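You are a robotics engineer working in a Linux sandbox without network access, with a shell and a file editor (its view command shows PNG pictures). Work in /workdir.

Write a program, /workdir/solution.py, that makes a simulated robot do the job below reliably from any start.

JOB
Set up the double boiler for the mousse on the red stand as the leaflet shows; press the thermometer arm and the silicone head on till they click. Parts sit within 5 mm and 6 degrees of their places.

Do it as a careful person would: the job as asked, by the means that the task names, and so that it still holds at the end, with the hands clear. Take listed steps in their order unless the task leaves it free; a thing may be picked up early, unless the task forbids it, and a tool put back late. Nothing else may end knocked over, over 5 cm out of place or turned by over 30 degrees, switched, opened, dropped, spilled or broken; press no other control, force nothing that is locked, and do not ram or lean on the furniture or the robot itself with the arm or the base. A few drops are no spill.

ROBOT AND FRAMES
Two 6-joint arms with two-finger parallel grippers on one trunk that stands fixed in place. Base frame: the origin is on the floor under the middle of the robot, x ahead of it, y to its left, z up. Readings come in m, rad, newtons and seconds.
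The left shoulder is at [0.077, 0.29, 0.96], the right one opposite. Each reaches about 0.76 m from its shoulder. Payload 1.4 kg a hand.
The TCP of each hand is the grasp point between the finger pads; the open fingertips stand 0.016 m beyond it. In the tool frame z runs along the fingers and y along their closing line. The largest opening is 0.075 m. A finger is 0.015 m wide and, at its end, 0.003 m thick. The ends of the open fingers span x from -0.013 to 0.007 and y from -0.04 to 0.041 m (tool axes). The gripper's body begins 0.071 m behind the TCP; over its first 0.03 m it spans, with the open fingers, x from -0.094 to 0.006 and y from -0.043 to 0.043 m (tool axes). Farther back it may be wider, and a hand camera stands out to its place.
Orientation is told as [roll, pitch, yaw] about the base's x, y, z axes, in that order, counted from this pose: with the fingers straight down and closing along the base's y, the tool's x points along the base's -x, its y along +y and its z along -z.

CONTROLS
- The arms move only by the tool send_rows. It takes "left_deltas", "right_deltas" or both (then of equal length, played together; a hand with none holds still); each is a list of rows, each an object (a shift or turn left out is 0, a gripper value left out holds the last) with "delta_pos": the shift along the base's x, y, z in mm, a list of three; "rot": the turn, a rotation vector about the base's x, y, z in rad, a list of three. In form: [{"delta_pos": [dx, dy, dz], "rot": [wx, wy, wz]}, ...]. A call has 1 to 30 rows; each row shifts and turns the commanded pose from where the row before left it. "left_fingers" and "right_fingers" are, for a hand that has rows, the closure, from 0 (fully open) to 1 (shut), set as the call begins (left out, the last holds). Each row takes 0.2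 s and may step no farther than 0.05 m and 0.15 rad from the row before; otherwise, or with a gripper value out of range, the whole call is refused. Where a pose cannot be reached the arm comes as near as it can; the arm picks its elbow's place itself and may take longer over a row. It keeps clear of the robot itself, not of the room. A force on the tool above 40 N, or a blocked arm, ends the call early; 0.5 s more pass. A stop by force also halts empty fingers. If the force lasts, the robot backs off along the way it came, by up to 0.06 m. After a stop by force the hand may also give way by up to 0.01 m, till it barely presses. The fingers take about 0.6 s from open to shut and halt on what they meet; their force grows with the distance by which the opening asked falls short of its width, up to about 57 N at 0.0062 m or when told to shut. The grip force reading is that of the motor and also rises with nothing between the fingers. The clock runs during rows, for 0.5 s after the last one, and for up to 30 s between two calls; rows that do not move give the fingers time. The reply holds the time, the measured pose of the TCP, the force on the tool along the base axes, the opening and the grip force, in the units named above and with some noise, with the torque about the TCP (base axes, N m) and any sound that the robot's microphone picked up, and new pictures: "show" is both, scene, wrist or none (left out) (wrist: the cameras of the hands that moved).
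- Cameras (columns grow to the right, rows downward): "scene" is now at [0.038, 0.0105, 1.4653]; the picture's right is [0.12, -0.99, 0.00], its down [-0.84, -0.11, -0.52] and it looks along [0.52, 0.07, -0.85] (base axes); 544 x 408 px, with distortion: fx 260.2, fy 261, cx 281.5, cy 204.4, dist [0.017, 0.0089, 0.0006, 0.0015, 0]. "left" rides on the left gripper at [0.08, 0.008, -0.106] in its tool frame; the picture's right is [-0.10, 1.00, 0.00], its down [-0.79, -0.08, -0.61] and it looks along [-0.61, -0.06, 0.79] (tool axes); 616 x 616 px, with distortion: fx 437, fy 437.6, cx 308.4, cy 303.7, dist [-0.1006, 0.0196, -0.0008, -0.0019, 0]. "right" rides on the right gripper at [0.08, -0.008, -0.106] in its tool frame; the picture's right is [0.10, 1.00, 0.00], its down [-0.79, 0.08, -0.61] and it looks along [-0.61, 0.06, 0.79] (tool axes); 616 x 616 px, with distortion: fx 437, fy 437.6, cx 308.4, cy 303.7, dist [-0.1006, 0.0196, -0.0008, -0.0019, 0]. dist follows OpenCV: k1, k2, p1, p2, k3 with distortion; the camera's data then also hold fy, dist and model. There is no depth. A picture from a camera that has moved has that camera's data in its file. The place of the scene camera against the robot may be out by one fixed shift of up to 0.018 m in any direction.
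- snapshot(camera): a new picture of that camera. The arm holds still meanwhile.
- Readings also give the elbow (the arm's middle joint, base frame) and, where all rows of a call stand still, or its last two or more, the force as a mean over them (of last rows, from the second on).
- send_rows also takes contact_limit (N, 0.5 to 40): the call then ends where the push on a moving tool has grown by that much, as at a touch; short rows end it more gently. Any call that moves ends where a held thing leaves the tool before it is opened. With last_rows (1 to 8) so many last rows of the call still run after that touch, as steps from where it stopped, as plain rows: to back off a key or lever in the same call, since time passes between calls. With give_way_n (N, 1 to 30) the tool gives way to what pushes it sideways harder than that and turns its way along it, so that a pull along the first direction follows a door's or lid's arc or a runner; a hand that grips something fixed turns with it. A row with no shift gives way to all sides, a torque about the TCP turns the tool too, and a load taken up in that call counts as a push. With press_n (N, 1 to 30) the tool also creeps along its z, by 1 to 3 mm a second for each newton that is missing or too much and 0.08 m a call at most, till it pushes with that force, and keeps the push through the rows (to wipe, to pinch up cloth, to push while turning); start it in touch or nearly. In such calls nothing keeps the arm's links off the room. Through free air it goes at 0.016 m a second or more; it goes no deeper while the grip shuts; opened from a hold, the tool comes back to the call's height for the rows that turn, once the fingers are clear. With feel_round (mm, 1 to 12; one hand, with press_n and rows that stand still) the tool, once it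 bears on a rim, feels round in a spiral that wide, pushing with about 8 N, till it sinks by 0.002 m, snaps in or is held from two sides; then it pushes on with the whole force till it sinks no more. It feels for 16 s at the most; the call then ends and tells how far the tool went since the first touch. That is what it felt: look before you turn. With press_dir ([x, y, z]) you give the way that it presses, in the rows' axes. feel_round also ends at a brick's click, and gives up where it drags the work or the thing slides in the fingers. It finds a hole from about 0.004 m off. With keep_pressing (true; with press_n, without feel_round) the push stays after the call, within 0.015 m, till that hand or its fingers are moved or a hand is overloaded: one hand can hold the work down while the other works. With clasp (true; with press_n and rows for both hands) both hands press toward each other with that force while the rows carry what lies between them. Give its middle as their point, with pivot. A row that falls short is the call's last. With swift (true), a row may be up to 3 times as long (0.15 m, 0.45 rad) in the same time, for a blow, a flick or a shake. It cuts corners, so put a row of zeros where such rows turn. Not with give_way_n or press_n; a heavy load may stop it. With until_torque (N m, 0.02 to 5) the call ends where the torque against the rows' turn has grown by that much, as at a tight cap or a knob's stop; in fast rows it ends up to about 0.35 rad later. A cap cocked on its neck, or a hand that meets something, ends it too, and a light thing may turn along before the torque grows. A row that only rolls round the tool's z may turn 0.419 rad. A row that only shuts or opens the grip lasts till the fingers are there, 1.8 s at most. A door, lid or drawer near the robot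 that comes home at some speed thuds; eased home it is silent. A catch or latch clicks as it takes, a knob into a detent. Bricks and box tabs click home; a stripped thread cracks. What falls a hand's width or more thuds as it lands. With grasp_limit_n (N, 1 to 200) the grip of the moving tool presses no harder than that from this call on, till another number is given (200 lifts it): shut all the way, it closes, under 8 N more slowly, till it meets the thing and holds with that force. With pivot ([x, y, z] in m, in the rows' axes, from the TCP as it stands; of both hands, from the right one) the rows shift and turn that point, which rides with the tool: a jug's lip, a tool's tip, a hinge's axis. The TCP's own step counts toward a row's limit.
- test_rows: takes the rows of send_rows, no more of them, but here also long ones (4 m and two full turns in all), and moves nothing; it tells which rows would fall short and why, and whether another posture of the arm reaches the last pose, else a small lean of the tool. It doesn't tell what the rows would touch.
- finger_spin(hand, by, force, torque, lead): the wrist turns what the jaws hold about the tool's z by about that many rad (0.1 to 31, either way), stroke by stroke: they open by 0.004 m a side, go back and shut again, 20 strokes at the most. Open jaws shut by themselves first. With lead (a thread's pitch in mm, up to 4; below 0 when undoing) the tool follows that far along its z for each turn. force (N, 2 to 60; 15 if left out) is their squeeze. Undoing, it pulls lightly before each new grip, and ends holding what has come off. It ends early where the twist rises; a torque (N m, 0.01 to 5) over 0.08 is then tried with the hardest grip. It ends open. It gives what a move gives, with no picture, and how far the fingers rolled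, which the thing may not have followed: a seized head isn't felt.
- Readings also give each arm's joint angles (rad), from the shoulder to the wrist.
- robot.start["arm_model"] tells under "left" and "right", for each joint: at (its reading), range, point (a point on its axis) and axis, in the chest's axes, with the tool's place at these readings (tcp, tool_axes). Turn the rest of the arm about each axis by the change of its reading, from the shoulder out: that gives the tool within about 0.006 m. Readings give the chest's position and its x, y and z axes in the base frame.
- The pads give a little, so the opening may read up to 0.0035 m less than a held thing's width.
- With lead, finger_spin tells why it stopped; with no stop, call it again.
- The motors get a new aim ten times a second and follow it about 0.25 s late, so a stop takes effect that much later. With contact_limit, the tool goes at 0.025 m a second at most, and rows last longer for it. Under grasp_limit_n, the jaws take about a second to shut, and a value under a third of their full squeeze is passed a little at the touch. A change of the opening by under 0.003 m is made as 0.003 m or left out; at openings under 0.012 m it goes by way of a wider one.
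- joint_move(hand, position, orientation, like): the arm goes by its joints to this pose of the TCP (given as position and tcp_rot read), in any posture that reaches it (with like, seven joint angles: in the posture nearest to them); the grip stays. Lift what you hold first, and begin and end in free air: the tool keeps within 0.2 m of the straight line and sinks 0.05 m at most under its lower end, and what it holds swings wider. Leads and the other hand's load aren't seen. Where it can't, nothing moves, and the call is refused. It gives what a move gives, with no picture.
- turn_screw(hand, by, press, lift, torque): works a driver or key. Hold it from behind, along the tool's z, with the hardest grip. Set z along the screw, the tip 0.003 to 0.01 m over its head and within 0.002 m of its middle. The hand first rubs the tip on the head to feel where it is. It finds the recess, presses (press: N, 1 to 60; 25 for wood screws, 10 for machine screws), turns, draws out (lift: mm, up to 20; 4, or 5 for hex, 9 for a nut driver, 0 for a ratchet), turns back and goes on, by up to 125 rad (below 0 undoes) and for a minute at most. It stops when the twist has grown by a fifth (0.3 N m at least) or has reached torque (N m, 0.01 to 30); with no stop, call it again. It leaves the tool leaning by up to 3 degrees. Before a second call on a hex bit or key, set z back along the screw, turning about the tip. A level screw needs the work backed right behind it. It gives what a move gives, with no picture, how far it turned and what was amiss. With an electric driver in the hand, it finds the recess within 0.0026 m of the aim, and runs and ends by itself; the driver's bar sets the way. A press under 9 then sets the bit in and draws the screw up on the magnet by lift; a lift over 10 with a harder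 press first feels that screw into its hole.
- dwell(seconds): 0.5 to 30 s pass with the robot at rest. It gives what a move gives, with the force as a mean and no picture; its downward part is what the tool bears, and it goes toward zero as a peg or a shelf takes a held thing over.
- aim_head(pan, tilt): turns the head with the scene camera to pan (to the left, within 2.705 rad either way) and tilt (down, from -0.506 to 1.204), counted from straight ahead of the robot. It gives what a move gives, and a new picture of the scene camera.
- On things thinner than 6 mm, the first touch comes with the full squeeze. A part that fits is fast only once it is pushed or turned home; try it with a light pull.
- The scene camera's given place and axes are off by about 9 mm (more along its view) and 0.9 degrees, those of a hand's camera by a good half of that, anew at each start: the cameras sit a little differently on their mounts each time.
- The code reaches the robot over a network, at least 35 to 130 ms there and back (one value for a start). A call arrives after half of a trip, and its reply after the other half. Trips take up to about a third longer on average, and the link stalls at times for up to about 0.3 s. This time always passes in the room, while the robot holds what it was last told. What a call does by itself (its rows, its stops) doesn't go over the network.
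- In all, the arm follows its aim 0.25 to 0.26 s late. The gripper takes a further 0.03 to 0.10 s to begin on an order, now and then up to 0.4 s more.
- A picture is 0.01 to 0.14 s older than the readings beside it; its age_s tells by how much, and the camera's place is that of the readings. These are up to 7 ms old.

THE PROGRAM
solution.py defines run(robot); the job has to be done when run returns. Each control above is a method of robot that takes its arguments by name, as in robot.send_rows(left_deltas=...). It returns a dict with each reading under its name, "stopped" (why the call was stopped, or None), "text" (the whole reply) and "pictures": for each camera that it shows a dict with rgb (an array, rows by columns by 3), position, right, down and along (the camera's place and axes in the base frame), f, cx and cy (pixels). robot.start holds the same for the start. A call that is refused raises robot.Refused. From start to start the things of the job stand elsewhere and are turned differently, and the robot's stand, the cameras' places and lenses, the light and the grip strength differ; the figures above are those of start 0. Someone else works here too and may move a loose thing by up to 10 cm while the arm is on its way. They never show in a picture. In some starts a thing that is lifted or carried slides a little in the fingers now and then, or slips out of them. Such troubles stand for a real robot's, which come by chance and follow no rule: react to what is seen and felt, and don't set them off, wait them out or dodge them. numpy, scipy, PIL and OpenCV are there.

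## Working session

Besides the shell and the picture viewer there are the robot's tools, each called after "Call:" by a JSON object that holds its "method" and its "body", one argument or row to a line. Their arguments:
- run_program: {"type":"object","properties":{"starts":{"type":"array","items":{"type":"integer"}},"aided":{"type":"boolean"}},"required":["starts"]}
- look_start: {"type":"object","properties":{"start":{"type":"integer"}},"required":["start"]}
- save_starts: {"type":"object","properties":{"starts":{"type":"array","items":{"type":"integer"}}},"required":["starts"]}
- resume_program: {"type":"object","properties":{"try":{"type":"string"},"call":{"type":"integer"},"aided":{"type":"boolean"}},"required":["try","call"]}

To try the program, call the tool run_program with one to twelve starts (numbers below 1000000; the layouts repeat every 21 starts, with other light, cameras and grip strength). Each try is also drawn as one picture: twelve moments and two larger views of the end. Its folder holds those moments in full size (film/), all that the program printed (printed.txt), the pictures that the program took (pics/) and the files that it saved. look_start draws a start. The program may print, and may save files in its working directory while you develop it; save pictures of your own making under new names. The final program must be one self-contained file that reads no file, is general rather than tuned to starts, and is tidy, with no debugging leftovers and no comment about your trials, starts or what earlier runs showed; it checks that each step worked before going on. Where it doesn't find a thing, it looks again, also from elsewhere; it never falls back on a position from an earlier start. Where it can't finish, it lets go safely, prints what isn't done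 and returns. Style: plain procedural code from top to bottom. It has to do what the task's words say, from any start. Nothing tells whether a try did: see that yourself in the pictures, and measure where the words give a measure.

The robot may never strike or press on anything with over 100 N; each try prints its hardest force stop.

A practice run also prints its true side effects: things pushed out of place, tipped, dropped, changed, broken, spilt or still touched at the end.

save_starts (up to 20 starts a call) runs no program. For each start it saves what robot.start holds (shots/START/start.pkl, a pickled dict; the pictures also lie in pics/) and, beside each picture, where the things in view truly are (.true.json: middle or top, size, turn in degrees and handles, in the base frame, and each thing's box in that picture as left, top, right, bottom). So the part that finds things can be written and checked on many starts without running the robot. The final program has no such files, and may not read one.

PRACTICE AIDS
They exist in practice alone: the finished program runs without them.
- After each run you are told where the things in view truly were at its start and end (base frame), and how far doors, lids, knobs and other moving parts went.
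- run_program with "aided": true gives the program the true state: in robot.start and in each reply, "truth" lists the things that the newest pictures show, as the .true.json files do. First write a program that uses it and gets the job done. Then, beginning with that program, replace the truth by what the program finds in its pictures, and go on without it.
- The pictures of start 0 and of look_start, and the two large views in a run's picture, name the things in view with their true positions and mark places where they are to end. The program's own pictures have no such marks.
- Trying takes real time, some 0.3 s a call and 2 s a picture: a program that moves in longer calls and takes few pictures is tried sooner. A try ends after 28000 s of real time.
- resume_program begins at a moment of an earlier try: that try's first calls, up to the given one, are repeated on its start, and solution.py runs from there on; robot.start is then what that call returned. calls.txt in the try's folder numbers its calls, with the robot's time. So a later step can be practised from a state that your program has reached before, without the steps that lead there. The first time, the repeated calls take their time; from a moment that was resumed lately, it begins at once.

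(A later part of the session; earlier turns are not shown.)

```bash
cd /workdir; cat src/00* src/10* src/20*
```

```text
"""Sets up the double boiler on the red stand as the leaflet shows.

The outlines of the known parts are fitted to the pictures. One Kalman filter keeps the
places of all things together with the errors of the arms and cameras. Each part is picked
up, seen again in the fingers, brought over its place, put in and checked.
Frames are 4 x 4 matrices in metres; shapes are written in millimetres.
"""
from contextlib import suppress
from functools import lru_cache
from itertools import permutations
from types import SimpleNamespace

import cv2
import numpy as np
from scipy.sparse.csgraph import dijkstra
from scipy.spatial import ConvexHull
from scipy.spatial.transform import Rotation

X, Y, UP = np.eye(3)
TABLE = 0.74
SIDE = {"left": 1.0, "right": -1.0}
OTHER = {"left": "right", "right": "left"}

# The arm: link lengths, joint ranges, stiffness (N m / rad) and the lead that overcomes friction (rad).
UPPER_ARM, WRIST = 0.264, 0.074
FOREARM = np.array([-0.06, 0, 0.245])
TOOL = np.array([0.044, 0, 0.1663])
LOWEST = np.array([-1.3, -0.7, 0.42, -1.48, 0.1, -2.0])
HIGHEST = np.array([1.5, 1.95, 2.7, 1.49, 3.04, 2.0])
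LINK_MASS = np.array([1.47, 0.98, 0.47, 0.40, 0.75])
STIFFNESS = np.array([80.0, 80, 80, 10, 10, 10])
FRICTION = np.array([5, 20, 16, 16, 10, 11]) / 1000
MOST_BIAS = np.array([12, 25, 30, 40, 35, 30]) / 1000
OPEN = 0.075
FINGERTIP = 0.012 * UP
HOLDER = np.array([0.1045, 0.0677, 0.013])

# Sections of a finger: z, front x, back x, inner y, outer y (mm, y from the pad).
FINGER = np.array([(-70, 5.5, -88, 5, 23), (-45, 5.4, -62.3, 3.55, 20.94), (-12.54, 5.23, -29.59, 0.83, 7.55),
                   (1.68, 5.16, -19, 0.46, 5.06), (14.52, 5.1, -5.65, 0.12, 2.81)])


class Setback(Exception):
    """A step did not work out."""


# ---------------------------------------------------------------- frames and kinematics

def rx(a):
    c, s = np.cos(a), np.sin(a)
    return np.array([[1, 0, 0], [0, c, -s], [0, s, c]])


def ry(a):
    c, s = np.cos(a), np.sin(a)
    return np.array([[c, 0, s], [0, 1, 0], [-s, 0, c]])


def rz(a):
    c, s = np.cos(a), np.sin(a)
    return np.array([[c, -s, 0], [s, c, 0], [0, 0, 1]])


def frame(p=(0, 0, 0), R=None):
    T = np.eye(4)
    T[:3, 3] = p
    if R is not None:
        T[:3, :3] = R
    return T


def inverse(T):
    return frame(-T[:3, :3].T @ T[:3, 3], T[:3, :3].T)


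def apply(T, points):
    return np.asarray(points) @ T[:3, :3].T + T[:3, 3]


def shifted(T, by):
    return frame(T[:3, 3] + by, T[:3, :3])


def twist(d):
    """The frame of a small shift d[:3] and turn d[3:]."""
    return frame(d[:3], cv2.Rodrigues(np.array(d[3:], float))[0])


def untwist(T):
    return np.r_[T[:3, 3], Rotation.from_matrix(T[:3, :3]).as_rotvec()]


def adjoint(T):
    """Takes a small motion told in the frame T into the frame that T is told in."""
    A = np.zeros((6, 6))
    A[:3, :3] = A[3:, 3:] = T[:3, :3]
    A[:3, 3:] = np.cross(T[:3, 3], T[:3, :3].T).T
    return A


def unit(v):
    return v / (np.linalg.norm(v, axis=-1, keepdims=True) + 1e-12)


def turn_onto(a, b):
    """The least turn that takes the direction a to the direction b."""
    axis = np.cross(a, b)
    return cv2.Rodrigues(unit(axis) * np.arctan2(np.linalg.norm(axis), a @ b))[0]


def tilt_of(T):
    return np.degrees(np.arccos(np.clip(T[2, 2], -1, 1)))


def turned(T, R, about):
    return frame(about + R @ (T[:3, 3] - about), R @ T[:3, :3])


def joint_frames(hand, q):
    """Points and axes of the six joints, and the frame of the tool."""
    s = SIDE[hand]
    base = np.array([0.06, 0.3 * s, 0.96])
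    R = rz(-s * q[0])
    across = R[:, 1]
    shoulder = base + 0.02 * R[:, 0]
    R = R @ ry(q[1])
    elbow = shoulder + UPPER_ARM * R[:, 2]
    R = R @ ry(q[2])
    wrist = elbow + R @ FOREARM
    R = R @ ry(q[3])
    centre = wrist + WRIST * R[:, 2]
    swing = -s * R[:, 0]
    R = R @ rx(-s * (q[4] - np.pi / 2)) @ rz(-s * q[5])
    points = np.array([base, shoulder, elbow, wrist, centre, centre])
    axes = np.array([-s * UP, across, across, across, swing, -s * R[:, 2]])
    return points, axes, frame(centre + R @ TOOL, R)


def forward(hand, q):
    return joint_frames(hand, q)[2]


def jacobian(hand, q, point=None):
    """Shift of a point on the tool, and the tool's turn, for each joint (base axes)."""
    points, axes, T = joint_frames(hand, q)
    point = T[:3, 3] if point is None else point
    return np.vstack([np.cross(axes, point - points).T, axes.T])


def joints_for(hand, T):
    """Joint angles for one or many tool frames; beyond reach the elbow angle falls below its range."""
    s = SIDE[hand]
    R = T[..., :3, :3]
    x, y, z = np.moveaxis(T[..., :3, 3] - R @ TOOL - [0.06, 0.3 * s, 0.96], -1, 0)
    pan = np.arctan2(y, x)
    cos, sin = np.cos(pan)[..., None], np.sin(pan)[..., None]
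    ahead, across = cos * R[..., 0, :] + sin * R[..., 1, :], cos * R[..., 1, :] - sin * R[..., 0, :]
    pitch = np.arctan2(ahead[..., 2], R[..., 2, 2]) % (2 * np.pi)
    swing = -np.arcsin(np.clip(across[..., 2], -1, 1))
    roll = np.arctan2(across[..., 0], across[..., 1])
    out, up = np.hypot(x, y) - 0.02 - WRIST * np.sin(pitch), z - WRIST * np.cos(pitch)
    fore, crook = np.linalg.norm(FOREARM), np.arctan2(-FOREARM[0], FOREARM[2])
    k = (out * out + up * up - UPPER_ARM ** 2 - fore ** 2) / (2 * UPPER_ARM * fore)
    bend = np.arccos(np.clip(k, -1, 1)) - np.maximum(k - 1, 0)
    lift = np.arctan2(out, up) - np.arctan2(fore * np.sin(bend), UPPER_ARM + fore * np.cos(bend))
    return np.stack([-s * pan, lift, bend + crook, pitch - lift - bend - crook, np.pi / 2 - s * swing, -s * roll], -1)


# ---------------------------------------------------------------- shapes of the things

def loft(rings, hides=True, spacing=2.0, crease=0.6):
    """A surface through rings of points: samples of its edges, and its hull for telling what it hides.

    A sample holds its place, its direction, the normals of its two faces, whether it is sharp, and its length.
    """
    rings = np.array(rings, float) / 1000
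    V = np.concatenate([0 * rings[:1] + rings[0].mean(0), rings, 0 * rings[:1] + rings[-1].mean(0)])
    W = np.roll(V, -1, 1)
    N = unit(np.cross(W[1:] - V[:-1], V[1:] - W[:-1]) * 1e6)
    a, b, n1, n2 = [np.vstack([around.reshape(-1, 3), along.reshape(-1, 3)]) for around, along in
                    [(V[1:-1], V[1:-2]), (W[1:-1], V[2:-1]), (N[:-1], N[1:-1]), (N[1:], np.roll(N, 1, 1)[1:-1])]]
    length = np.linalg.norm(b - a, axis=1)
    n = np.maximum(1, (1000 * length / spacing + 0.377).astype(int))
    i = np.repeat(np.arange(len(n)), n)
    share = (np.arange(len(i)) - (np.cumsum(n) - n)[i] + 0.5) / n[i]
    sharp = (n1 * n2).sum(1) < np.cos(crease)
    edges = np.c_[a[i] + (b - a)[i] * share[:, None], np.c_[unit(b - a), n1, n2, sharp, length / n][i]]
    corners = rings[:, ::max(1, rings.shape[1] // 24)].reshape(-1, 3)
    return edges, [np.unique(ConvexHull(corners).equations.round(5), axis=0)] if hides else []


def lathe(profile, x=0, y=0, n=48, **options):
    a = np.arange(n) * 2 * np.pi / n
    return loft([np.c_[x + r * np.cos(a), y + r * np.sin(a), z + 0 * a] for r, z in profile], **options)


def block(profile, x=0, y=0, **options):
    corners = [(1, 1), (-1, 1), (-1, -1), (1, -1)]
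    return loft([[(x + a * u / 2, y + b * v / 2, z) for a, b in corners] for u, v, z in profile], **options)


def plate(u, v, height, radii):
    corners = [(1, 1), (-1, 1), (-1, -1), (1, -1)]
    return loft([[(a * (u / 2 - r) + (r - inset) * np.cos(t), b * (v / 2 - r) + (r - inset) * np.sin(t), z)
                  for i, ((a, b), r) in enumerate(zip(corners, radii)) for t in np.linspace(i, i + 1, 8) * np.pi / 2]
                 for inset, z in [(1, 0), (0, 1), (0, height - 1), (1, height)]], spacing=4, crease=1)


def pot_handle(side):
    half = [(22, 61)] + [(11 + 11 * np.cos(a), 77 + 11 * np.sin(a)) for a in np.linspace(0, np.pi / 2, 5)]
    path = side * np.array(half + [(-x, y) for x, y in half[::-1]])
    a = np.arange(12) * np.pi / 6
    return loft([np.c_[x - 2.6 * dy * np.cos(a), y + 2.6 * dx * np.cos(a), 56 + 2.6 * np.sin(a)]
                 for (x, y), (dx, dy) in zip(path, unit(np.gradient(path, axis=0)))], hides=False, crease=3)


def above(piece, z, hides=True):
    """Only those edges of a piece that lie above z."""
    return piece[0][piece[0][:, 2] > z / 1000], piece[1] if hides else []


def box(u, v, bottom, top, x=0, y=0, corner=0, wall=1e4, lean=0):
    """A solid to keep clear of: its frame, then its half sizes, corner radius, wall and padding."""
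    middle = np.array([x, y, (bottom + top) / 2]) / 1000
    return frame(middle, ry(lean)), np.array([u / 2, v / 2, (top - bottom) / 2, corner, wall, 0]) / 1000


def drum(r, bottom, top, x=0, y=0, wall=1e4):
    return box(2 * r, 2 * r, bottom, top, x, y, r, wall)


def grips(centre, closing, down, past, width, cost=0.0, pitches=range(-40, 51, 5), best=15):
    """Ways to pinch a thing from above, for both senses of the closing line and many leans of the tool.

    The fingertips end `past` mm below the centre.
    """
    found = []
    centre, down = np.array(centre) / 1000, np.array(down, float)
    for y in (closing, -closing):
        for pitch in pitches:
            R = np.c_[np.cross(y, down), y, down] @ ry(-np.radians(pitch))
            pad = np.array([-0.3 * past, 0, 16 - past]) / 1000
            tips = (np.array([[0.005, 0, 0.016], [-0.005, 0, 0.016]]) - pad) @ R.T @ down
            tool = frame(centre - R @ pad + (past / 1000 - tips.max()) * down, R)
            found.append(SimpleNamespace(tool=tool, centre=centre, down=down, width=width / 1000,
                                         cost=cost + ((pitch - best) / 50) ** 2))
    return found


def kind(pieces, solids=(), flat=False, **facts):
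    """What is known of a sort of thing.

    turns: how often it looks alike in a full turn; rests: the turns about its y in which it can lie; stops: those in
    which it may be let go on the way; lead: how deep it goes into its place; stem: how much of it the fingers must
    leave free for that; play: how far off it may be on entering; press: the push that seats it; floor: the height at
    which a utensil usually lies; mouth and glass: radius and height of a vessel's opening.
    """
    edges = np.vstack([piece[0] for piece in pieces])
    size = np.ptp(edges[:, :3], axis=0)
    points = edges[:1, :3]
    apart = np.full(len(edges), np.inf)
    for _ in range(70):
        apart = np.minimum(apart, np.linalg.norm(edges[:, :3] - points[-1], axis=1))
        points = np.vstack([points, edges[apart.argmax(), :3]])
    usual = dict(turns=1, yaws=np.pi, rests=[0], stops=[0], floor=0.0, colour=(0, 0, 0), grips=[], clicks=False,
                 mass=0.02, squeeze=200, lead=0.0, stem=0.0, play=0.001, press=2, vessel=False, glass=None, mouth=None,
                 match=0.55)
    hulls = sum([piece[1] for piece in pieces], [])
    core = points[np.random.default_rng(0).integers(len(points), size=(3, 1500))].mean(0)
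    core = core[np.any([(core @ faces[:, :3].T + faces[:, 3] < 0).all(1) for faces in hulls], 0)][:70]
    screens = hulls[:1] if "mouth" in facts else hulls[int(flat):]
    return SimpleNamespace(edges=edges, hulls=hulls, screens=screens, solids=solids, points=points, core=core, flat=flat,
                           middle=edges[:, :3].min(0) + size / 2, radius=np.linalg.norm(size) / 2, **{**usual, **facts})


def flat_grips(thickness, stations):
    """Grips on the narrow sides of a flat utensil, at stations of (z, width, cost)."""
    return sum([grips((0, 0, z), Y, X, thickness / 2 - 1, width, cost) for z, width, cost in stations], [])


def catalogue():
    stand = kind(
        [plate(170, 340, 6, [42, 42, 20.7, 20.7]),
         above(lathe([(72.2, 6), (72.2, 13.9), (68, 13.9), (66.3, 11), (66.3, 6)], 0, 82.5, n=96), 6.1, False),
         above(lathe([(32.7, 6), (32.7, 13.9), (28.7, 13.9), (27.3, 11), (27.3, 6)], -40.8, -97.4), 6.1, False),
         above(lathe([(7, 6), (7, 149)], 0, -27.75, n=24), 6.1),
         block([(8, 8, 149), (8, 8, 160.3), (4.2, 4.2, 163)], 0, -27.75),
         above(block([(14.6, 34.7, 6), (14.6, 34.7, 49), (9.8, 29.9, 49), (6.6, 26.7, 46)], 52, -67.5), 6.1),
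         above(block([(17.5, 28.7, 6), (17.5, 28.7, 49), (12.7, 23.9, 49), (9.5, 20.7, 46)], 52, -132.5), 6.1)],
        [box(170, 340, -10, 6, corner=20), drum(72.2, 0, 14, 0, 82.5, 6), drum(32.7, 0, 14, -40.8, -97.4, 5.4),
         drum(7, 0, 163, 0, -27.75), box(14.6, 34.7, 0, 49, 52, -67.5), box(17.5, 28.7, 0, 49, 52, -132.5)],
        flat=True, colour=(-0.45, 0.7, -0.33))
    lean = np.radians(35)
    leaflet = kind(
        [loft([np.array([(2, 210, z), (-2, 210, z), (-2, -210, z), (2, -210, z)]) @ ry(lean).T + [-3, 0, 133]
               for z in (-161, 161)], spacing=6)],
        [box(14, 430, -28, 299, lean=lean), box(193, 420, 0, 3)], colour=(0.35, 0.05, -0.06), yaws=0.6)
    platter = kind([plate(60, 180, 8, [12.5] * 4)], [box(60, 180, -10, 8, corner=12)],
                   flat=True, turns=2, colour=(0.45, 0.03, -0.05))
    rest = kind(
        [block([(280, 200, 0), (280, 200, 8)], spacing=4), lathe([(15.7, 8), (15.7, 107)], 104.5, 67.7, n=32)],
        [box(280, 200, -10, 8), drum(16, 0, 107, 104.5, 67.7, 10), box(8, 110, 0, 20, 51, -41.5),
         box(8, 110, 0, 20, -70, -41.5), box(8, 66, 0, 20, -62, 62), box(8, 66, 0, 20, -102, 62)],
        flat=True, colour=(-0.5, 0.2, -0.21))
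    sag = ry(np.radians(11))
    pot = kind(
        [lathe([(57, 0), (62.3, 2.3), (64.6, 7.5), (64.6, 69)], n=72, crease=3),
         lathe([(65.3 + 3.5 * np.cos(a), 69.6 + 2.4 * np.sin(a)) for a in np.radians(range(-90, 200, 30))], n=72, crease=3),
         above(lathe([(60.3, 0), (60.3, 5.9)], n=72), 1, False), pot_handle(1), pot_handle(-1)],
        [drum(65, 0, 71, wall=3), drum(68.5, 68, 71, wall=6), drum(62, 0, 3),
         box(50, 26, 53, 59, 0, 78), box(50, 26, 53, 59, 0, -78)],
        grips=sum([grips(rz(a) @ [63.5, 0, 62], rz(a) @ sag @ X, rz(a) @ sag @ -UP, 14, 7, 0, range(0, 51, 10), 20)
                   for a in np.radians(range(-50, 51, 10))], []),
        turns=2, mass=0.3, lead=0.008, play=0.0015, press=3, vessel=True, mouth=(0.0635, 0.071), match=0.5,
        colour=(-0.1, 0.03, -0.03))
    bowl = kind(
        [lathe([(36, 0), (57.6, 12.5), (58.5, 36.6)], n=72, crease=3),
         lathe([(58.5, 36.6), (71.3, 41.3), (72.2, 62.4)], n=72, crease=3),
         lathe([(76.3, 62.4), (76.3, 66), (71.6, 66), (71.6, 62.4)], n=72)],
        [drum(45, 0, 4), drum(59, 4, 40, wall=5), drum(72, 37, 43, wall=17), drum(74, 40, 66, wall=4)],
        grips=grips((73.5, 0, 58), ry(0.05) @ X, ry(0.05) @ -UP, 11, 5, pitches=range(0, 66, 5), best=20),
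        turns=24, mass=0.25, lead=0.038, play=0.0015, press=3, vessel=True, glass=(0.0716, 0.066))
    cup = kind(
        [lathe([(23, 0), (25.1, 0.9), (26, 3), (26, 42), (22.8, 42), (22.8, 30)], crease=1)], [drum(26, 0, 42)],
        grips=grips((0, 0, 29), Y, -UP, 13, 52, pitches=range(-20, 51, 5), best=20),
        turns=24, mass=0.08, squeeze=20, lead=0.008, vessel=True, colour=(-0.1, 0.24, -0.45))
    chunk = kind(
        [block([(26, 26, 0), (26, 26, 5), (20.8, 20.8, 15.2)], spacing=1.5)], [box(26, 26, 0, 6), box(23, 23, 0, 15)],
        grips=grips((0, 0, 5), Y, -UP, 3.5, 26, best=20) + grips((0, 0, 5), Y, UP, 6, 26, 1)
        + grips((0, 0, 5), Y, X, 6, 26, 1),
        turns=4, rests=[0, 104, 180], stops=[0, 40, 115], mass=0.01, squeeze=15, colour=(-0.75, 0.16, -0.12))
    arm = kind(
        [block([(17.7, 75.8, 0), (17.7, 75.8, 14)], 0, 29), lathe([(10.3, 0), (10.3, 14), (6, 14), (2.5, 10)], 0, 75.3, n=32),
         above(block([(8, 8, 10), (8, 8, 14)]), 13.9, False)],
        [box(17.7, 76, 0, 14, 0, 29), drum(10.3, 0, 14, 0, 75.3)],
        grips=sum([grips((0, y, 7), X, -UP, 5, 17.7, y / 10) for y in (1, 15, 35, 55)]
                  + [grips((0, 75.3, 7), rz(a) @ X, -UP, 5, 20.6, 5) for a in (-0.17, 0.17)]
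                  + [grips((0, y, 7), UP, down, 7, 14, y / 7) for y in (22, 35) for down in (X, -X)], []),
        rests=[0, 90, -90], clicks=True, lead=0.014, play=0.0007, press=3, colour=(-0.8, 0.02, -0.01))
    thermometer = kind(
        [lathe([(0.5, 0), (1.55, 2), (1.55, 94)], n=16, crease=1), lathe([(4.7, 94), (4.7, 104)], n=24),
         lathe([(19.4, 104), (19.4, 114)])],
        [drum(2, 0, 104), drum(19.4, 104, 114)],
        grips=sum([grips((0, 0, 109), Y, ry(a) @ -UP, 8, 38.8, pitches=[15]) for a in np.radians(range(0, 181, 6))], [])
        + sum([grips((0, 0, z), Y, ry(a) @ -UP, 4, 3, 4, pitches=[15])
               for z in (25, 45, 65, 85) for a in np.radians(range(60, 181, 10))], []),
        turns=36, rests=[80, 155, 180], stops=[80, 105], squeeze=30, lead=0.094, stem=0.094, press=1)
    handle = kind(
        [block([(5.7, 14, 0), (9, 19.8, 6), (9, 19.8, 148.5)]),
         block([(4, 12.1, 148.5), (4, 12.1, 172), (2.5, 8, 177)])],
        [box(9, 20, 0, 148.5), box(4, 12.7, 148, 177)],
        grips=flat_grips(9, [(138, 20, 0), (120, 20, 0.3), (100, 20, 1), (70, 20, 1), (45, 20, 1.5)]),
        turns=2, rests=[90], stops=[90], floor=0.02, lead=0.043, play=0.0007, press=4, colour=(0.58, 0.02, -0.01))
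    head = kind(
        [block([(11, 39.7, 0), (11, 50, 5.1), (11, 50, 45.5), (5.1, 50, 67.8), (3.6, 39.8, 76)])], [box(11, 50, 0, 76)],
        grips=flat_grips(11, [(16, 50, 0.2), (26, 50, 0), (34, 50, 0), (42, 50, 0.2)]),
        turns=2, rests=[90], stops=[90], floor=0.02, clicks=True, lead=0.028, play=0.0007, press=3,
        colour=(0.05, -0.02, 0.095))
    beech = kind(
        [block([(5.6, 17.5, 0), (6, 26, 6), (6, 26, 130)]),
         block([(6, 26, 130), (5.5, 44.5, 174), (5.5, 48.4, 222), (5.5, 37.5, 230)])],
        [box(6, 26, 0, 135), box(6, 38, 135, 160), box(6, 47, 160, 230)],
        grips=flat_grips(6, [(198, 46.5, 0), (184, 45.3, 0), (118, 26, 0), (90, 26, 0.5), (60, 26, 1.5)]),
        turns=2, rests=[90], stops=[90], floor=0.02, squeeze=28, lead=0.043, play=0.0007, press=4, colour=(0.3, 0.16, -0.27))
    return {"stand": stand, "leaflet": leaflet, "rest": rest, "platter": platter, "pot": pot, "bowl": bowl, "cup": cup,
            "beech spatula": beech, "spatula handle": handle, "silicone head": head, "thermometer arm": arm,
            "chunk 1": chunk, "chunk 2": chunk, "chunk 3": chunk, "thermometer": thermometer}


def leaflet_steps():
    """The parts in the leaflet's order, each with the thing that it goes on and its frame on that thing."""
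    steps = [("pot", "stand", (0, 82.5, 8), 0), ("bowl", "pot", (0, 0, 34), 0)]
    steps += [(f"chunk {i + 1}", "stand", rz(a) @ [0, 23, 0] + [0, 82.5, 47], a)
              for i, a in enumerate(np.radians([-120, 120, 0]))]
    steps += [("cup", "stand", (-40.8, -97.4, 7.5), 0), ("thermometer arm", "stand", (0, -27.75, 149), 0),
              ("thermometer", "thermometer arm", (0, 75.3, -80), 0), ("spatula handle", "stand", (52, -132.5, 7.5), 0),
              ("silicone head", "spatula handle", (0, 0, 149), 0), ("beech spatula", "stand", (52, -67.5, 7.5), 0)]
    return {name: (base, frame(np.array(p) / 1000, rz(a))) for name, base, p, a in steps}


@lru_cache(maxsize=None)
def finger_shape(width):
    pieces = []
    for side in (1, -1):
        rings = [[(x, side * (500 * width + y), z) for x, y in
                  [(front, outer), (back, min(outer, inner + 3)), (back, inner), (front, inner)][::side]]
                 for z, front, back, inner, outer in FINGER]
        edges, hulls = above(loft(rings, spacing=1, crease=3), -40)
        edges[edges[:, 2] > 0.01, 13] *= 3
        pieces.append((edges, hulls))
    return kind(pieces)
```

```bash
cd /workdir; cat src/30* src/50*
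```

```text
# ---------------------------------------------------------------- what is known, and how well

# An arm's 30 entries in the filter: per joint its zero, its chance error, its give under load
# and its backlash; then the shift of its camera on the mount.
ZERO, CHANCE, GIVE, BACKLASH, MOUNT = np.arange(30).reshape(5, 6)
CHANCE_SPREAD = np.array([1.0, 1.2, 1.5, 2, 2, 2]) / 1000
ARM_USUAL = np.r_[np.zeros(12), 0, 4, 4, 0, 0, 0, 2.5, 1, 0.3, 0.3, 1.2, 1.2, np.zeros(6)] / 1000
ARM_SPREAD = np.r_[17, 32, 38, 42, 22, 42, 1000 * CHANCE_SPREAD, 0.1, 3, 4, 15, 10, 10,
                   0.7, 0.7, 0.8, 1, 0.8, 0.8, 3, 3, 5.5, 6, 6, 6] / 1000
SCENE = np.arange(60, 66)
SCENE_SPREAD = np.array([8, 8, 12, 12, 12, 12]) / 1000


def new_world(robot):
    kinds = catalogue()
    w = SimpleNamespace(robot=robot, rng=np.random.default_rng(0), steps=leaflet_steps(), arms={}, things={},
                        clutter=0.15, left_limit=0.42, greys={"scene": [], "left": [], "right": []}, heard="", mishaps=[])
    for i, hand in enumerate(SIDE):
        q = joints_for(hand, read_tool(robot.start, hand))
        mount = inverse(read_tool(robot.start, hand)) @ read_camera(robot.start["pictures"][hand])
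        w.arms[hand] = SimpleNamespace(at=30 * i, q=q, aim=q, slack=np.zeros(6), bias=np.zeros(6),
                                       friction=FRICTION.copy(), mount=mount, width=OPEN, held=None, bound=[])
    for i, name in enumerate(kinds):
        w.things[name] = SimpleNamespace(name=name, kind=kinds[name], at=66 + 6 * i + np.arange(6),
                                         pose=None, hand=None, on_stand=False, missed=False, lost=False, merits=[], heading=X,
                                         seen=0, handled=False, clicked=False, pressed=False, allowed=0.64)
    w.x = np.r_[ARM_USUAL, ARM_USUAL, np.zeros(6 + 6 * len(kinds))]
    w.P = np.diag(np.r_[ARM_SPREAD, ARM_SPREAD, SCENE_SPREAD, np.ones(6 * len(kinds))] ** 2)
    take_readings(w, robot.start)
    return w


def read_tool(reply, hand):
    R = Rotation.from_euler("xyz", reply[hand + "_tcp_rot"]).as_matrix()
    return frame(reply[hand + "_position"], R @ np.diag([-1.0, 1, -1]))


def read_camera(shot):
    return frame(shot["position"], Rotation.from_matrix(np.c_[shot["right"], shot["down"], shot["along"]]).as_matrix())


def take_readings(w, reply):
    """Notes where the arms have got to; the farther an arm went, the more its chance errors are new."""
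    w.heard += str(reply.get("heard", ""))
    for hand, arm in w.arms.items():
        q = joints_for(hand, read_tool(reply, hand))
        moved = np.maximum(np.abs(q - arm.q) - 0.001, 0)
        kept = np.exp(-np.minimum(moved / 0.03, 0.15) - np.linalg.norm(moved) / 0.6)
        i = arm.at + CHANCE
        w.x[i] *= kept
        w.P[i] *= kept[:, None]
        w.P[:, i] *= kept
        w.P[i, i] += (1 - kept ** 2) * CHANCE_SPREAD ** 2
        arm.slack = np.clip(arm.slack + (q - arm.q) / 0.003, -1, 1)
        arm.q, arm.width = q, reply[hand + "_width"]
    return reply


def send(w, rows, **options):
    """Plays rows for one or both hands. After a call that was cut short, both arms are aimed at where they are."""
    reply = take_readings(w, w.robot.send_rows(**{hand + "_deltas": rows[hand] for hand in rows}, **options))
    reply["whole"] = not reply["stopped"] and "out of reach" not in reply["text"]
    for hand in () if reply["whole"] else SIDE:
        w.arms[hand].aim = joints_for(hand, read_tool(reply, hand))
        with suppress(w.robot.Refused):
            take_readings(w, w.robot.joint_move(hand=hand, position=reply[hand + "_position"],
                                                orientation=reply[hand + "_tcp_rot"], like=reply[hand + "_joint angles"]))
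    return reply


def weight_torque(hand, q):
    points, axes, T = joint_frames(hand, q)
    middles = np.vstack([(points[1:4] + points[2:5]) / 2, points[4], apply(T, [-0.04, 0, -0.09])])
    levers = np.einsum("jlk,jk->jl", middles - points[:, None], np.cross(axes, UP))
    return 9.81 * np.triu(levers, -1) @ LINK_MASS


def joint_error(w, hand, q, slack):
    x = w.x[w.arms[hand].at:]
    return x[ZERO] + x[CHANCE] + x[GIVE] * weight_torque(hand, q) - x[BACKLASH] * slack


def true_joints(w, hand):
    arm = w.arms[hand]
    return arm.q + joint_error(w, hand, arm.q, arm.slack)


def tool_pose(w, hand):
    return forward(hand, true_joints(w, hand))


def tool_sway(w, hand):
    """How the tool moves with each entry of the filter."""
    arm = w.arms[hand]
    J = jacobian(hand, true_joints(w, hand), np.zeros(3))
    sway = np.zeros((6, len(w.x)))
    sway[:, arm.at:arm.at + 24] = np.hstack([J, J, J * weight_torque(hand, arm.q), -J * arm.slack])
    return sway


def camera_mount(w, hand):
    return w.arms[hand].mount @ twist(w.x[w.arms[hand].at + MOUNT])


def camera_pose(w, pic):
    if pic.camera == "scene":
        return pic.told @ twist(w.x[SCENE])
    return tool_pose(w, pic.camera) @ camera_mount(w, pic.camera)


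def camera_sway(w, pic):
    on_hand = pic.camera in SIDE
    sway = tool_sway(w, pic.camera) if on_hand else np.zeros((6, len(w.x)))
    sway[:, w.arms[pic.camera].at + MOUNT if on_hand else SCENE] = adjoint(camera_pose(w, pic))
    return sway


def pose_of(w, thing):
    """A thing's frame in the room. It is kept against the tool that holds it or the stand that bears it."""
    if thing.hand:
        return tool_pose(w, thing.hand) @ thing.pose
    return w.things["stand"].pose @ thing.pose if thing.on_stand else thing.pose


def middle_of(w, thing):
    return apply(pose_of(w, thing), thing.kind.middle)


def thing_sway(w, thing):
    sway = tool_sway(w, thing.hand) if thing.hand else np.zeros((6, len(w.x)))
    for moved in [thing] + [w.things["stand"]] * thing.on_stand:
        sway[:, moved.at] = adjoint(pose_of(w, moved))
    return sway


def known(w):
    return [thing for thing in w.things.values()
            if thing.pose is not None and not (thing.on_stand and w.things["stand"].pose is None)]


def doubt(T, about, axes, spread):
    """The covariance of a frame that may shift along the axes and turn round them about a point."""
    A = adjoint(inverse(T) @ frame(about, axes))
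    return A @ np.diag(np.square(spread)) @ A.T


def set_pose(w, thing, T, covariance, hand=None):
    thing.pose, thing.hand = T, hand
    thing.on_stand = thing.missed = thing.lost = False
    if thing.name in w.steps and not hand:
        on_stand = inverse(w.things["stand"].pose) @ T
        if (np.abs(apply(on_stand, thing.kind.middle)[:2]) < [0.08, 0.165]).all():
            thing.pose, thing.on_stand = on_stand, True
    w.P[thing.at] = 0
    w.P[:, thing.at] = 0
    loosen(w, thing, covariance)


def loosen(w, thing, covariance):
    w.P[np.ix_(thing.at, thing.at)] += covariance


def correct(w, A, covariance, change, information):
    """The filter's step for a fit that moved a frame by `change`; A ties that frame to the entries."""
    PA = w.P @ A.T
    w.x += PA @ np.linalg.solve(covariance, change)
    w.P -= PA @ information @ np.linalg.solve(np.eye(6) + covariance @ information, PA.T)
    w.P = (w.P + w.P.T) / 2
    for thing in known(w):
        thing.pose = thing.pose @ twist(w.x[thing.at])
    w.x[SCENE[-1] + 1:] = 0


def goal_of(w, thing):
    base, T = w.steps[thing.name]
    return pose_of(w, w.things[base]) @ T


def nearest_alike(thing, T, other):
    """Of the frames in which a thing looks as it does in T, the one that is nearest to another."""
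    R, step = T[:3, :3].T @ other[:3, :3], 2 * np.pi / thing.kind.turns
    angle = np.arctan2(R[1, 0] - R[0, 1], R[0, 0] + R[1, 1])
    return T @ frame(R=rz(angle if thing.kind.turns > 10 else step * round(angle / step)))


def home_of(w, thing):
    return nearest_alike(thing, goal_of(w, thing), pose_of(w, thing))


def place_error(w, thing):
    """Shift of a part's middle and its turn, against its place."""
    T = inverse(home_of(w, thing)) @ pose_of(w, thing)
    return np.r_[apply(T, thing.kind.middle) - thing.kind.middle, untwist(T)[3:]]


def is_near(w, thing, aside, height, turn):
    error = place_error(w, thing)
    return np.linalg.norm(error[:2]) < aside and abs(error[2]) < height and np.linalg.norm(error[3:]) < turn


def sits(w, thing):
    """Whether a part has clicked, if it has to, and is within the allowed share of 5 mm and 6 degrees of its place."""
    return is_near(w, thing, *thing.allowed * np.array([0.005, 0.005, np.radians(6)])) and thing.clicked == thing.kind.clicks
# ---------------------------------------------------------------- keeping clear

@lru_cache(maxsize=None)
def tool_balls(hand, width):
    """Balls (x, y, z, radius) that cover the gripper and its camera, in the tool's frame."""
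    balls = [(92, 9 * SIDE[hand], -121, 27), (55, 0, -121, 12), (20, 0, -121, 12)]
    balls += [(-44, 0, z, 37) for z in (-115, -140, -166, -190)]
    balls += [(x, y, -85, 20) for x in (-81, -56, -32, -7) for y in (-35, -12, 12, 35)]
    roots = [(x, 12.5, -56, 10) for x in range(-77, 0, 12)] + [(x, 19, -48, 3.5) for x in range(-84, -30, 12)]
    roots += [(-84, 6, -48, 3.5), (-72, 6, -48, 3.5)]
    balls += [(x, side * (500 * width + y), z, r) for x, y, z, r in roots for side in (1, -1)]
    for z in (14.3, 9, 2, -5, -13, -22, -32, -44):
        front, back, inner, outer = [np.interp(z, FINGER[:, 0], column) for column in FINGER.T[1:]]
        for share in np.linspace(0, 1, int((front - back) / 12) + 3):
            r = max(1.7, (outer - inner) / 2 * (1 - 0.5 * share))
            x = front - r + share * (back - front + 2 * r)
            balls += [(x, side * (500 * width + inner + r), z, r) for side in (1, -1)]
    return np.array(balls) / 1000


def load_balls(thing, in_tool):
    return np.c_[apply(in_tool, thing.kind.points), np.zeros(len(thing.kind.points))]


def moving_balls(w, hand):
    arm = w.arms[hand]
    balls = tool_balls(hand, arm.width)
    return np.vstack([balls, load_balls(arm.held, arm.held.pose)]) if arm.held else balls


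def arm_balls(hand, q, on_tool):
    """Balls that cover the arm's links, followed by those on the tool, in the room."""
    (_, shoulder, elbow, wrist, centre, _), axes, T = joint_frames(hand, q)
    crook = elbow + rz(-SIDE[hand] * q[0]) @ ry(q[1] + q[2]) @ [-0.06, 0, 0.03]
    middles = np.vstack([np.linspace(shoulder, elbow, 6)[3:], np.linspace(crook, wrist, 6),
                         centre + 0.062 * SIDE[hand] * axes[4], apply(T, on_tool[:, :3])])
    return np.c_[middles, np.r_[[0.05] * 3, [0.042] * 7, on_tool[:, 3]]]


def gather(solids):
    frames = np.array([T for T, _ in solids])
    return frames[:, :3, :3], frames[:, None, :3, 3], np.array([sizes for _, sizes in solids]).T[:, :, None]


def distances(room, points):
    """For each solid, how far each point is from it; below zero inside."""
    axes, middles, (half_x, half_y, half_z, corner, wall, padding) = room
    local = np.abs((points - middles) @ axes)
    x, y, z = local[..., 0] - half_x + corner, local[..., 1] - half_y + corner, local[..., 2] - half_z
    flat = np.sqrt(np.maximum(x, 0) ** 2 + np.maximum(y, 0) ** 2) + np.minimum(np.maximum(x, y), 0) - corner
    flat = np.maximum(flat, -flat - wall)
    d = np.sqrt(np.maximum(flat, 0) ** 2 + np.maximum(z, 0) ** 2) + np.minimum(np.maximum(flat, z), 0)
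    return d - padding


def solids_of(w, things):
    return [(pose @ T, sizes) for thing in things for pose in [pose_of(w, thing)] for T, sizes in thing.kind.solids]


def ball_solids(balls, padding):
    return [(frame(ball[:3]), np.array([0, 0, 0, 0, 10, ball[3] + padding])) for ball in balls]


def table_solid(rise=0.0):
    return box(2000, 3000, 0, 1000 * (TABLE + rise), 1100)


def supports(w):
    """The table and the boards that things may lie on."""
    return gather([table_solid()] + solids_of(w, [thing for thing in known(w) if thing.kind.flat]))


def surroundings(w, hand, skip=(), sink=0.0):
    """All that a hand has to keep clear of. Flat supports count as lower by `sink`: fingertips work close to them.

    The hands stay over the stretch that the things take up, since the room to the left of it is not surveyed.
    """
    solids = solids_of(w, [thing for thing in known(w) if thing.hand != hand and thing.name not in skip])
    solids.append(table_solid(w.clutter))
    solids = [(shifted(T, -sink * UP) if min(sizes[:2]) > 0.028 and sizes[4] > 1 else T, sizes) for T, sizes in solids]
    limit = 1000 * w.left_limit
    solids += [box(520, 840, 0, 900, -100), drum(60, 0, 1600), drum(55, 0, 1010, 60, 300), drum(55, 0, 1010, 60, -300),
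               box(3000, 200, 0, 2000, 0, limit + 100), box(500, 200, 900, 1080, 0, limit + 50)]
    other = OTHER[hand]
    for q in [true_joints(w, other)] + w.arms[other].bound:
        solids += ball_solids(arm_balls(other, q, tool_balls(other, OPEN)[:7]), 0.015)
        T, sizes = box(125, 140, -110, 28, -44)
        solids.append((forward(other, q) @ T, sizes))
    return gather(solids)


def gaps(room, hand, q, on_tool):
    balls = arm_balls(hand, q, on_tool)
    return (distances(room, balls[:, :3]) - balls[:, 3]).min(1)


def clearance(room, hand, q, on_tool):
    return gaps(room, hand, q, on_tool).min()


def joint_range(w, hand):
    """The joints' ranges in true angles."""
    error = w.x[w.arms[hand].at + ZERO] + [0, 0.02, 0.02, 0, 0, 0]
    return LOWEST + np.where(np.arange(6) == 2, np.maximum(error, 0), error), HIGHEST + error


def strain(w, hand, q):
    """A cost that grows toward the ends of the joints' ranges and is endless beyond them."""
    lowest, highest = joint_range(w, hand)
    spare = np.minimum(q - lowest, highest - q)
    near = np.exp(-np.maximum(spare, 0) / [0.1, 0.1, 0.25, 0.08, 0.2, 0.08])
    return np.where(spare.min(-1) > 0, (near + 3 * near ** 3) @ [2, 2, 4, 2, 2, 2], np.inf)


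def within_range(w, hand, T):
    """Joint angles that bring the TCP to a frame's place; where the ranges forbid its turn, the tool leans."""
    lowest, highest = joint_range(w, hand)
    exact = joints_for(hand, T)
    q = np.clip(exact, lowest, highest)
    weights = np.array([1, 1, 1, 0.03, 0.03, 0.03])
    for _ in range(0 if np.array_equal(q, exact) else 8):
        now = forward(hand, q)
        error = np.r_[T[:3, 3] - now[:3, 3], untwist(T @ inverse(now))[3:]] * weights
        J = jacobian(hand, q) * weights[:, None] * ((q > lowest) & (q < highest))
        q = np.clip(q + np.linalg.solve(J.T @ J + 1e-3 * np.eye(6), J.T @ error), lowest, highest)
    return q


def over(w, hand, T, way, height, balls):
    """A posture that has the tool off a frame by a height, or by less if that is out of reach or too close."""
    room = surroundings(w, hand)
    while True:
        q = within_range(w, hand, shifted(T, height * way))
        height -= 0.01
        if height < HOVER or w.arms[hand].held or clearance(room, hand, q, balls) > 0.012:
            return q


def route(w, hand, goal):
    """Joint angles, one set a row, that lead to the goal round all that is known; slow where the way is narrow."""
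    arm = w.arms[hand]
    room, balls, start = surroundings(w, hand), moving_balls(w, hand), true_joints(w, hand)
    ends = np.array([forward(hand, q)[:3, 3] for q in (start, goal)])
    end_gaps = np.array([gaps(room, hand, q, balls) for q in (start, goal)]) - 0.003
    level = arm.held.pose[:3, 2] if arm.held and arm.held.kind.vessel else None
    tilt = 0 if level is None else 0.15 + max(np.arccos(min(forward(hand, q)[2, :3] @ level, 1)) for q in (start, goal))

    def gap_at(q, margin):
        T, gap = forward(hand, q), gaps(room, hand, q, balls)
        need = (end_gaps + 8 * margin * np.linalg.norm(T[:3, 3] - ends, axis=1, keepdims=True)).min(0)
        clear = (gap >= np.minimum(need, margin)).all()
        return gap.min() if clear and (level is None or T[2, :3] @ level > np.cos(tilt)) else None

    def leg(a, b, margin):
        rows, share = [], 0.0
        while share < 1:
            q = a + share * (b - a)
            gap = gap_at(q, margin)
            if gap is None:
                return None
            ahead = arm_balls(hand, q + 0.001 * (b - a), balls) - arm_balls(hand, q, balls)
            speed = 1000 * np.linalg.norm(ahead, axis=1).max()
            spin = np.linalg.norm(jacobian(hand, q)[3:] @ (b - a))
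            share += 1 / max(speed / np.clip(0.6 * gap, 0.012, 0.045), spin / 0.13, np.abs(b - a).max() / 0.16, 1)
            rows.append(a + min(share, 1) * (b - a))
        return rows

    for margin, count, wild in [(0.03, 0, 0), (0.03, 40, 0), (0.025, 80, 0.4), (0.02, 120, 1), (0.012, 200, 1)]:
        nodes = [start, goal]
        for i in range(count):
            q = start + [0, 1, w.rng.random()][i % 3] * (goal - start)
            T = forward(hand, q + i % 2 * wild * w.rng.normal(0, [0, 0, 0, 0.4, 0.3, 0.7]))
            if level is not None:
                T = turned(T, turn_onto(T[:3, :3] @ level, UP), T[:3, 3])
            aside = w.rng.normal([-0.02, 0], 0.06) * min(i // 6 / 5, 1.5)
            q = within_range(w, hand, shifted(T, [*aside, w.rng.uniform(0.02, 0.2 + 0.15 * wild)]))
            if gap_at(q, margin) is not None:
                nodes.append(q)
        nodes = np.array(nodes)
        lengths = np.linalg.norm((nodes[:, None] - nodes) * [1, 1, 1, 0.6, 0.5, 0.4], axis=2) + 0.05
        legs = {}
        while len(legs) < 250:
            before = dijkstra(lengths, indices=0, return_predecessors=True)[1]
            if before[1] < 0:
                break
            pairs = [(before[1], 1)]
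            while pairs[0][0]:
                pairs.insert(0, (before[pairs[0][0]], pairs[0][0]))
            for a, b in pairs:
                if (a, b) not in legs:
                    legs[a, b] = leg(nodes[a], nodes[b], margin)
                if legs[a, b] is None:
                    lengths[a, b] = lengths[b, a] = 0
                    break
            else:
                return sum([legs[pair] for pair in pairs], [])
    raise Setback(f"no free way for the {hand} hand")


# ---------------------------------------------------------------- choosing a grip

HOVER = 0.035
HELD = -1


def alike(thing):
    """The turns about its z that leave a thing looking the same."""
    return np.array([frame(R=rz(2 * np.pi * i / thing.kind.turns)) for i in range(thing.kind.turns)])


def raised(frames, by):
    frames = frames.copy()
    frames[..., 2, 3] += by
    return frames


def work_rooms(w, thing, later=False):
    """What each hand has to keep clear of when it handles a thing: now, or when the steps before it are done."""
    view = SimpleNamespace(**vars(w))
    view.things = {name: SimpleNamespace(**vars(other)) for name, other in w.things.items()}
    view.arms = {hand: SimpleNamespace(**{**vars(arm), "q": parked(hand)}) for hand, arm in w.arms.items()}
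    for name in list(w.steps)[:list(w.steps).index(thing.name) if later else 0]:
        view.things[name].pose, view.things[name].on_stand = goal_of(view, view.things[name]), False
    return {hand: surroundings(view, hand, [thing.name], sink=0.008) for hand in SIDE}, goal_of(view, thing)


def parked(hand):
    return joints_for(hand, frame([0.36, 0.31 * SIDE[hand], 1.06], ry(np.pi - 0.6)))


def grip_of(w, thing, i):
    """One of a thing's grips by its number; HELD is the one that it really has in the fingers."""
    if i == HELD:
        return SimpleNamespace(**{**vars(w.arms[thing.hand].grip), "tool": inverse(thing.pose)})
    return thing.kind.grips[i]


def holds(w, rooms, thing, pose, rise, choices, least=0.002):
    """For each choice of hand and grip, the best way to have the thing so at a pose. What has gone wrong costs more."""
    poses = pose @ alike(thing)
    found = {}
    for hand, i in choices:
        grip = grip_of(w, thing, i)
        tools = poses @ grip.tool
        q = joints_for(hand, tools)
        costs = np.maximum(strain(w, hand, q), strain(w, hand, joints_for(hand, raised(tools, rise))))
        costs += 0.1 * q[:, 5] ** 2 + 0.3 * (q[:, 4] - np.pi / 2) ** 2 + 6 * tools[:, 2, 1] ** 2
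        costs += sum(10 * np.exp(-(((tools - T) * [2, 2, 2, 40]) ** 2).sum((1, 2))) for T in w.mishaps)
        best = 1e3
        for k in np.argsort(costs):
            if costs[k] >= best:
                break
            gap = clearance(rooms[hand], hand, q[k], tool_balls(hand, grip.width + 0.008))
            cost = costs[k] + 10 * np.exp(-gap / 0.004)
            if gap > least and cost < best:
                best = cost
                found[hand, i] = SimpleNamespace(cost=cost + grip.cost / 2, pose=poses[k], gap=gap)
    return found


def cheapest(first, second):
    """The choice of hand and grip that serves best at both ends, and its cost."""
    costs = {choice: first[choice].cost + second[choice].cost for choice in first if choice in second}
    choice = min(costs, key=costs.get, default=None)
    return choice, costs.get(choice, np.inf)


def lying(kind, rest, yaw, x, y, floor=TABLE):
    """The frame of a thing that lies on a level floor with its middle over x, y."""
    R = rz(yaw) @ ry(np.radians(rest))
    middle = R @ kind.middle
    return frame([x - middle[0], y - middle[1], floor - (kind.edges[:, :3] @ R[2]).min()], R)


def free_poses(w, thing, rest, proposed, count=300):
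    """Poses in which a thing could be laid down: those proposed that are free, and more on bare table between the others."""
    others = gather(solids_of(w, [other for other in known(w) if other is not thing]))
    poses = [pose for pose in proposed
             if abs(tilt_of(pose) - rest) < 10 and distances(others, apply(pose, thing.kind.points)).min() > -0.003]
    for _ in range(30 * count):
        pose = lying(thing.kind, rest, w.rng.uniform(-np.pi, np.pi), w.rng.uniform(0.25, 0.65), w.rng.uniform(-0.4, 0.45))
        points = apply(pose, thing.kind.points)
        inside = (points[:, :2] @ w.table[:, :2].T + w.table[:, 2]).max() < 0
        if inside and distances(others, points * [1, 1, 0] + TABLE * UP).min() > 0.01:
            poses.append(pose)
            if len(poses) == count:
                break
    return poses


def all_choices(thing, serves=None):
    return [(hand, i) for hand in SIDE for i, grip in enumerate(thing.kind.grips) if not serves or serves(thing, grip)]


def can_put(thing, grip):
    return grip.centre[2] > thing.kind.stem


def can_press(thing, grip):
    return thing.kind.clicks and np.linalg.norm(grip.centre[:2]) < 0.025


def least_cost(ways):
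    return min([way.cost for way in ways.values()], default=100)


def ways_to_pick(w, thing, later=False, serves=None):
    if thing.hand:
        return {(thing.hand, HELD): SimpleNamespace(cost=0, pose=pose_of(w, thing), gap=0)}
    rooms, pose, choices = work_rooms(w, thing, later)[0], pose_of(w, thing), all_choices(thing, serves)
    return holds(w, rooms, thing, pose, 0.015, choices) or holds(w, rooms, thing, pose, 0, choices, -0.004)


def ways_to_put(w, thing, later=False, as_held=False):
    (rooms, goal), choices = work_rooms(w, thing, later), all_choices(thing, can_put)
    if as_held:
        choices = [(thing.hand, HELD)] if can_put(thing, w.arms[thing.hand].grip) else []
    return (holds(w, rooms, thing, goal, thing.kind.lead + 0.01, choices)
            or holds(w, rooms, thing, goal, thing.kind.lead, choices, -0.005))


def new_move(w, thing, choice, way, stop=None):
    return SimpleNamespace(hand=choice[0], grip=grip_of(w, thing, choice[1]), start=way.pose, gap=way.gap, stop=stop)


def choose_move(w, thing, early=False, planned=None):
    """Hand and grip with which to take a thing to its place if one grip serves, else to a stop on the way.

    An early move always ends at a stop. A thing that lies upside down is turned over stop by stop.
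    """
    rooms, later = work_rooms(w, thing)[0], work_rooms(w, thing, early)[0]
    picks, puts = ways_to_pick(w, thing), ways_to_put(w, thing, early)
    if not thing.hand and not (picks and puts):
        raise Setback(f"no grip reaches the {thing.name}" + (" in its place" if picks else ""))
    choice, best = cheapest(picks, {} if early else ways_to_put(w, thing, as_held=True) if thing.hand else puts)
    stop, detour = None, 3
    if best > detour + 3 + least_cost(picks) + least_cost(puts):
        for rank, rest in enumerate(thing.kind.stops):
            downs = -ry(np.radians(rest))[2] @ alike(thing)[:, :3, :3]
            ranked = [[c for c in sorted(ways, key=lambda c: ways[c].cost)
                       if (downs @ grip_of(w, thing, c[1]).tool[:3, 2]).max() > 0.55] for ways in (picks, {} if rank else puts)]
            if not ranked[0] or best < 40 * rank:
                continue
            for pose in free_poses(w, thing, rest, [thing.first] + ([] if planned is None else [planned])):
                tried = [set(ways[:3] + [ways[i] for i in w.rng.permutation(len(ways))[:6]]) for ways in ranked]
                stops = holds(w, rooms, thing, pose, 0.015, tried[0])
                first, cost = cheapest(picks, stops)
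                cost += 4 * np.linalg.norm(pose[:2, 3] - middle_of(w, thing)[:2])
                if cost + detour < best:
                    onward = cheapest(holds(w, later, thing, pose, 0.03, tried[1], 0.006), puts)[1]
                    cost += detour + min(onward, 40 * (rank + 1))
                    if cost < best:
                        choice, best, stop = first, cost, stops[first].pose
    if choice is None:
        raise Setback(f"no way to bring the {thing.name} to its place")
    return new_move(w, thing, choice, picks[choice], stop)


def choose_press(w, thing):
    """A grip in which to press home a part that sits loosely on its place, or None."""
    loose = not thing.pressed and is_near(w, thing, 0.005, 0.7 * thing.kind.lead, 0.2)
    picks = ways_to_pick(w, thing, serves=can_press) if loose else {}
    choice = cheapest(picks, picks)[0]
    return choice and new_move(w, thing, choice, picks[choice])


def order_chunks(w):
    """Fills the chunks' places in the order that leaves the fingers the most room."""
    names = [name for name in w.steps if name.startswith("chunk")]

    def cost(places):
        w.steps.update(zip(names, places))
        return sum(least_cost(ways_to_put(w, w.things[name], True)) ** 2 for name in names)

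    w.steps.update(zip(names, min(permutations([w.steps[name] for name in names]), key=cost)))
```

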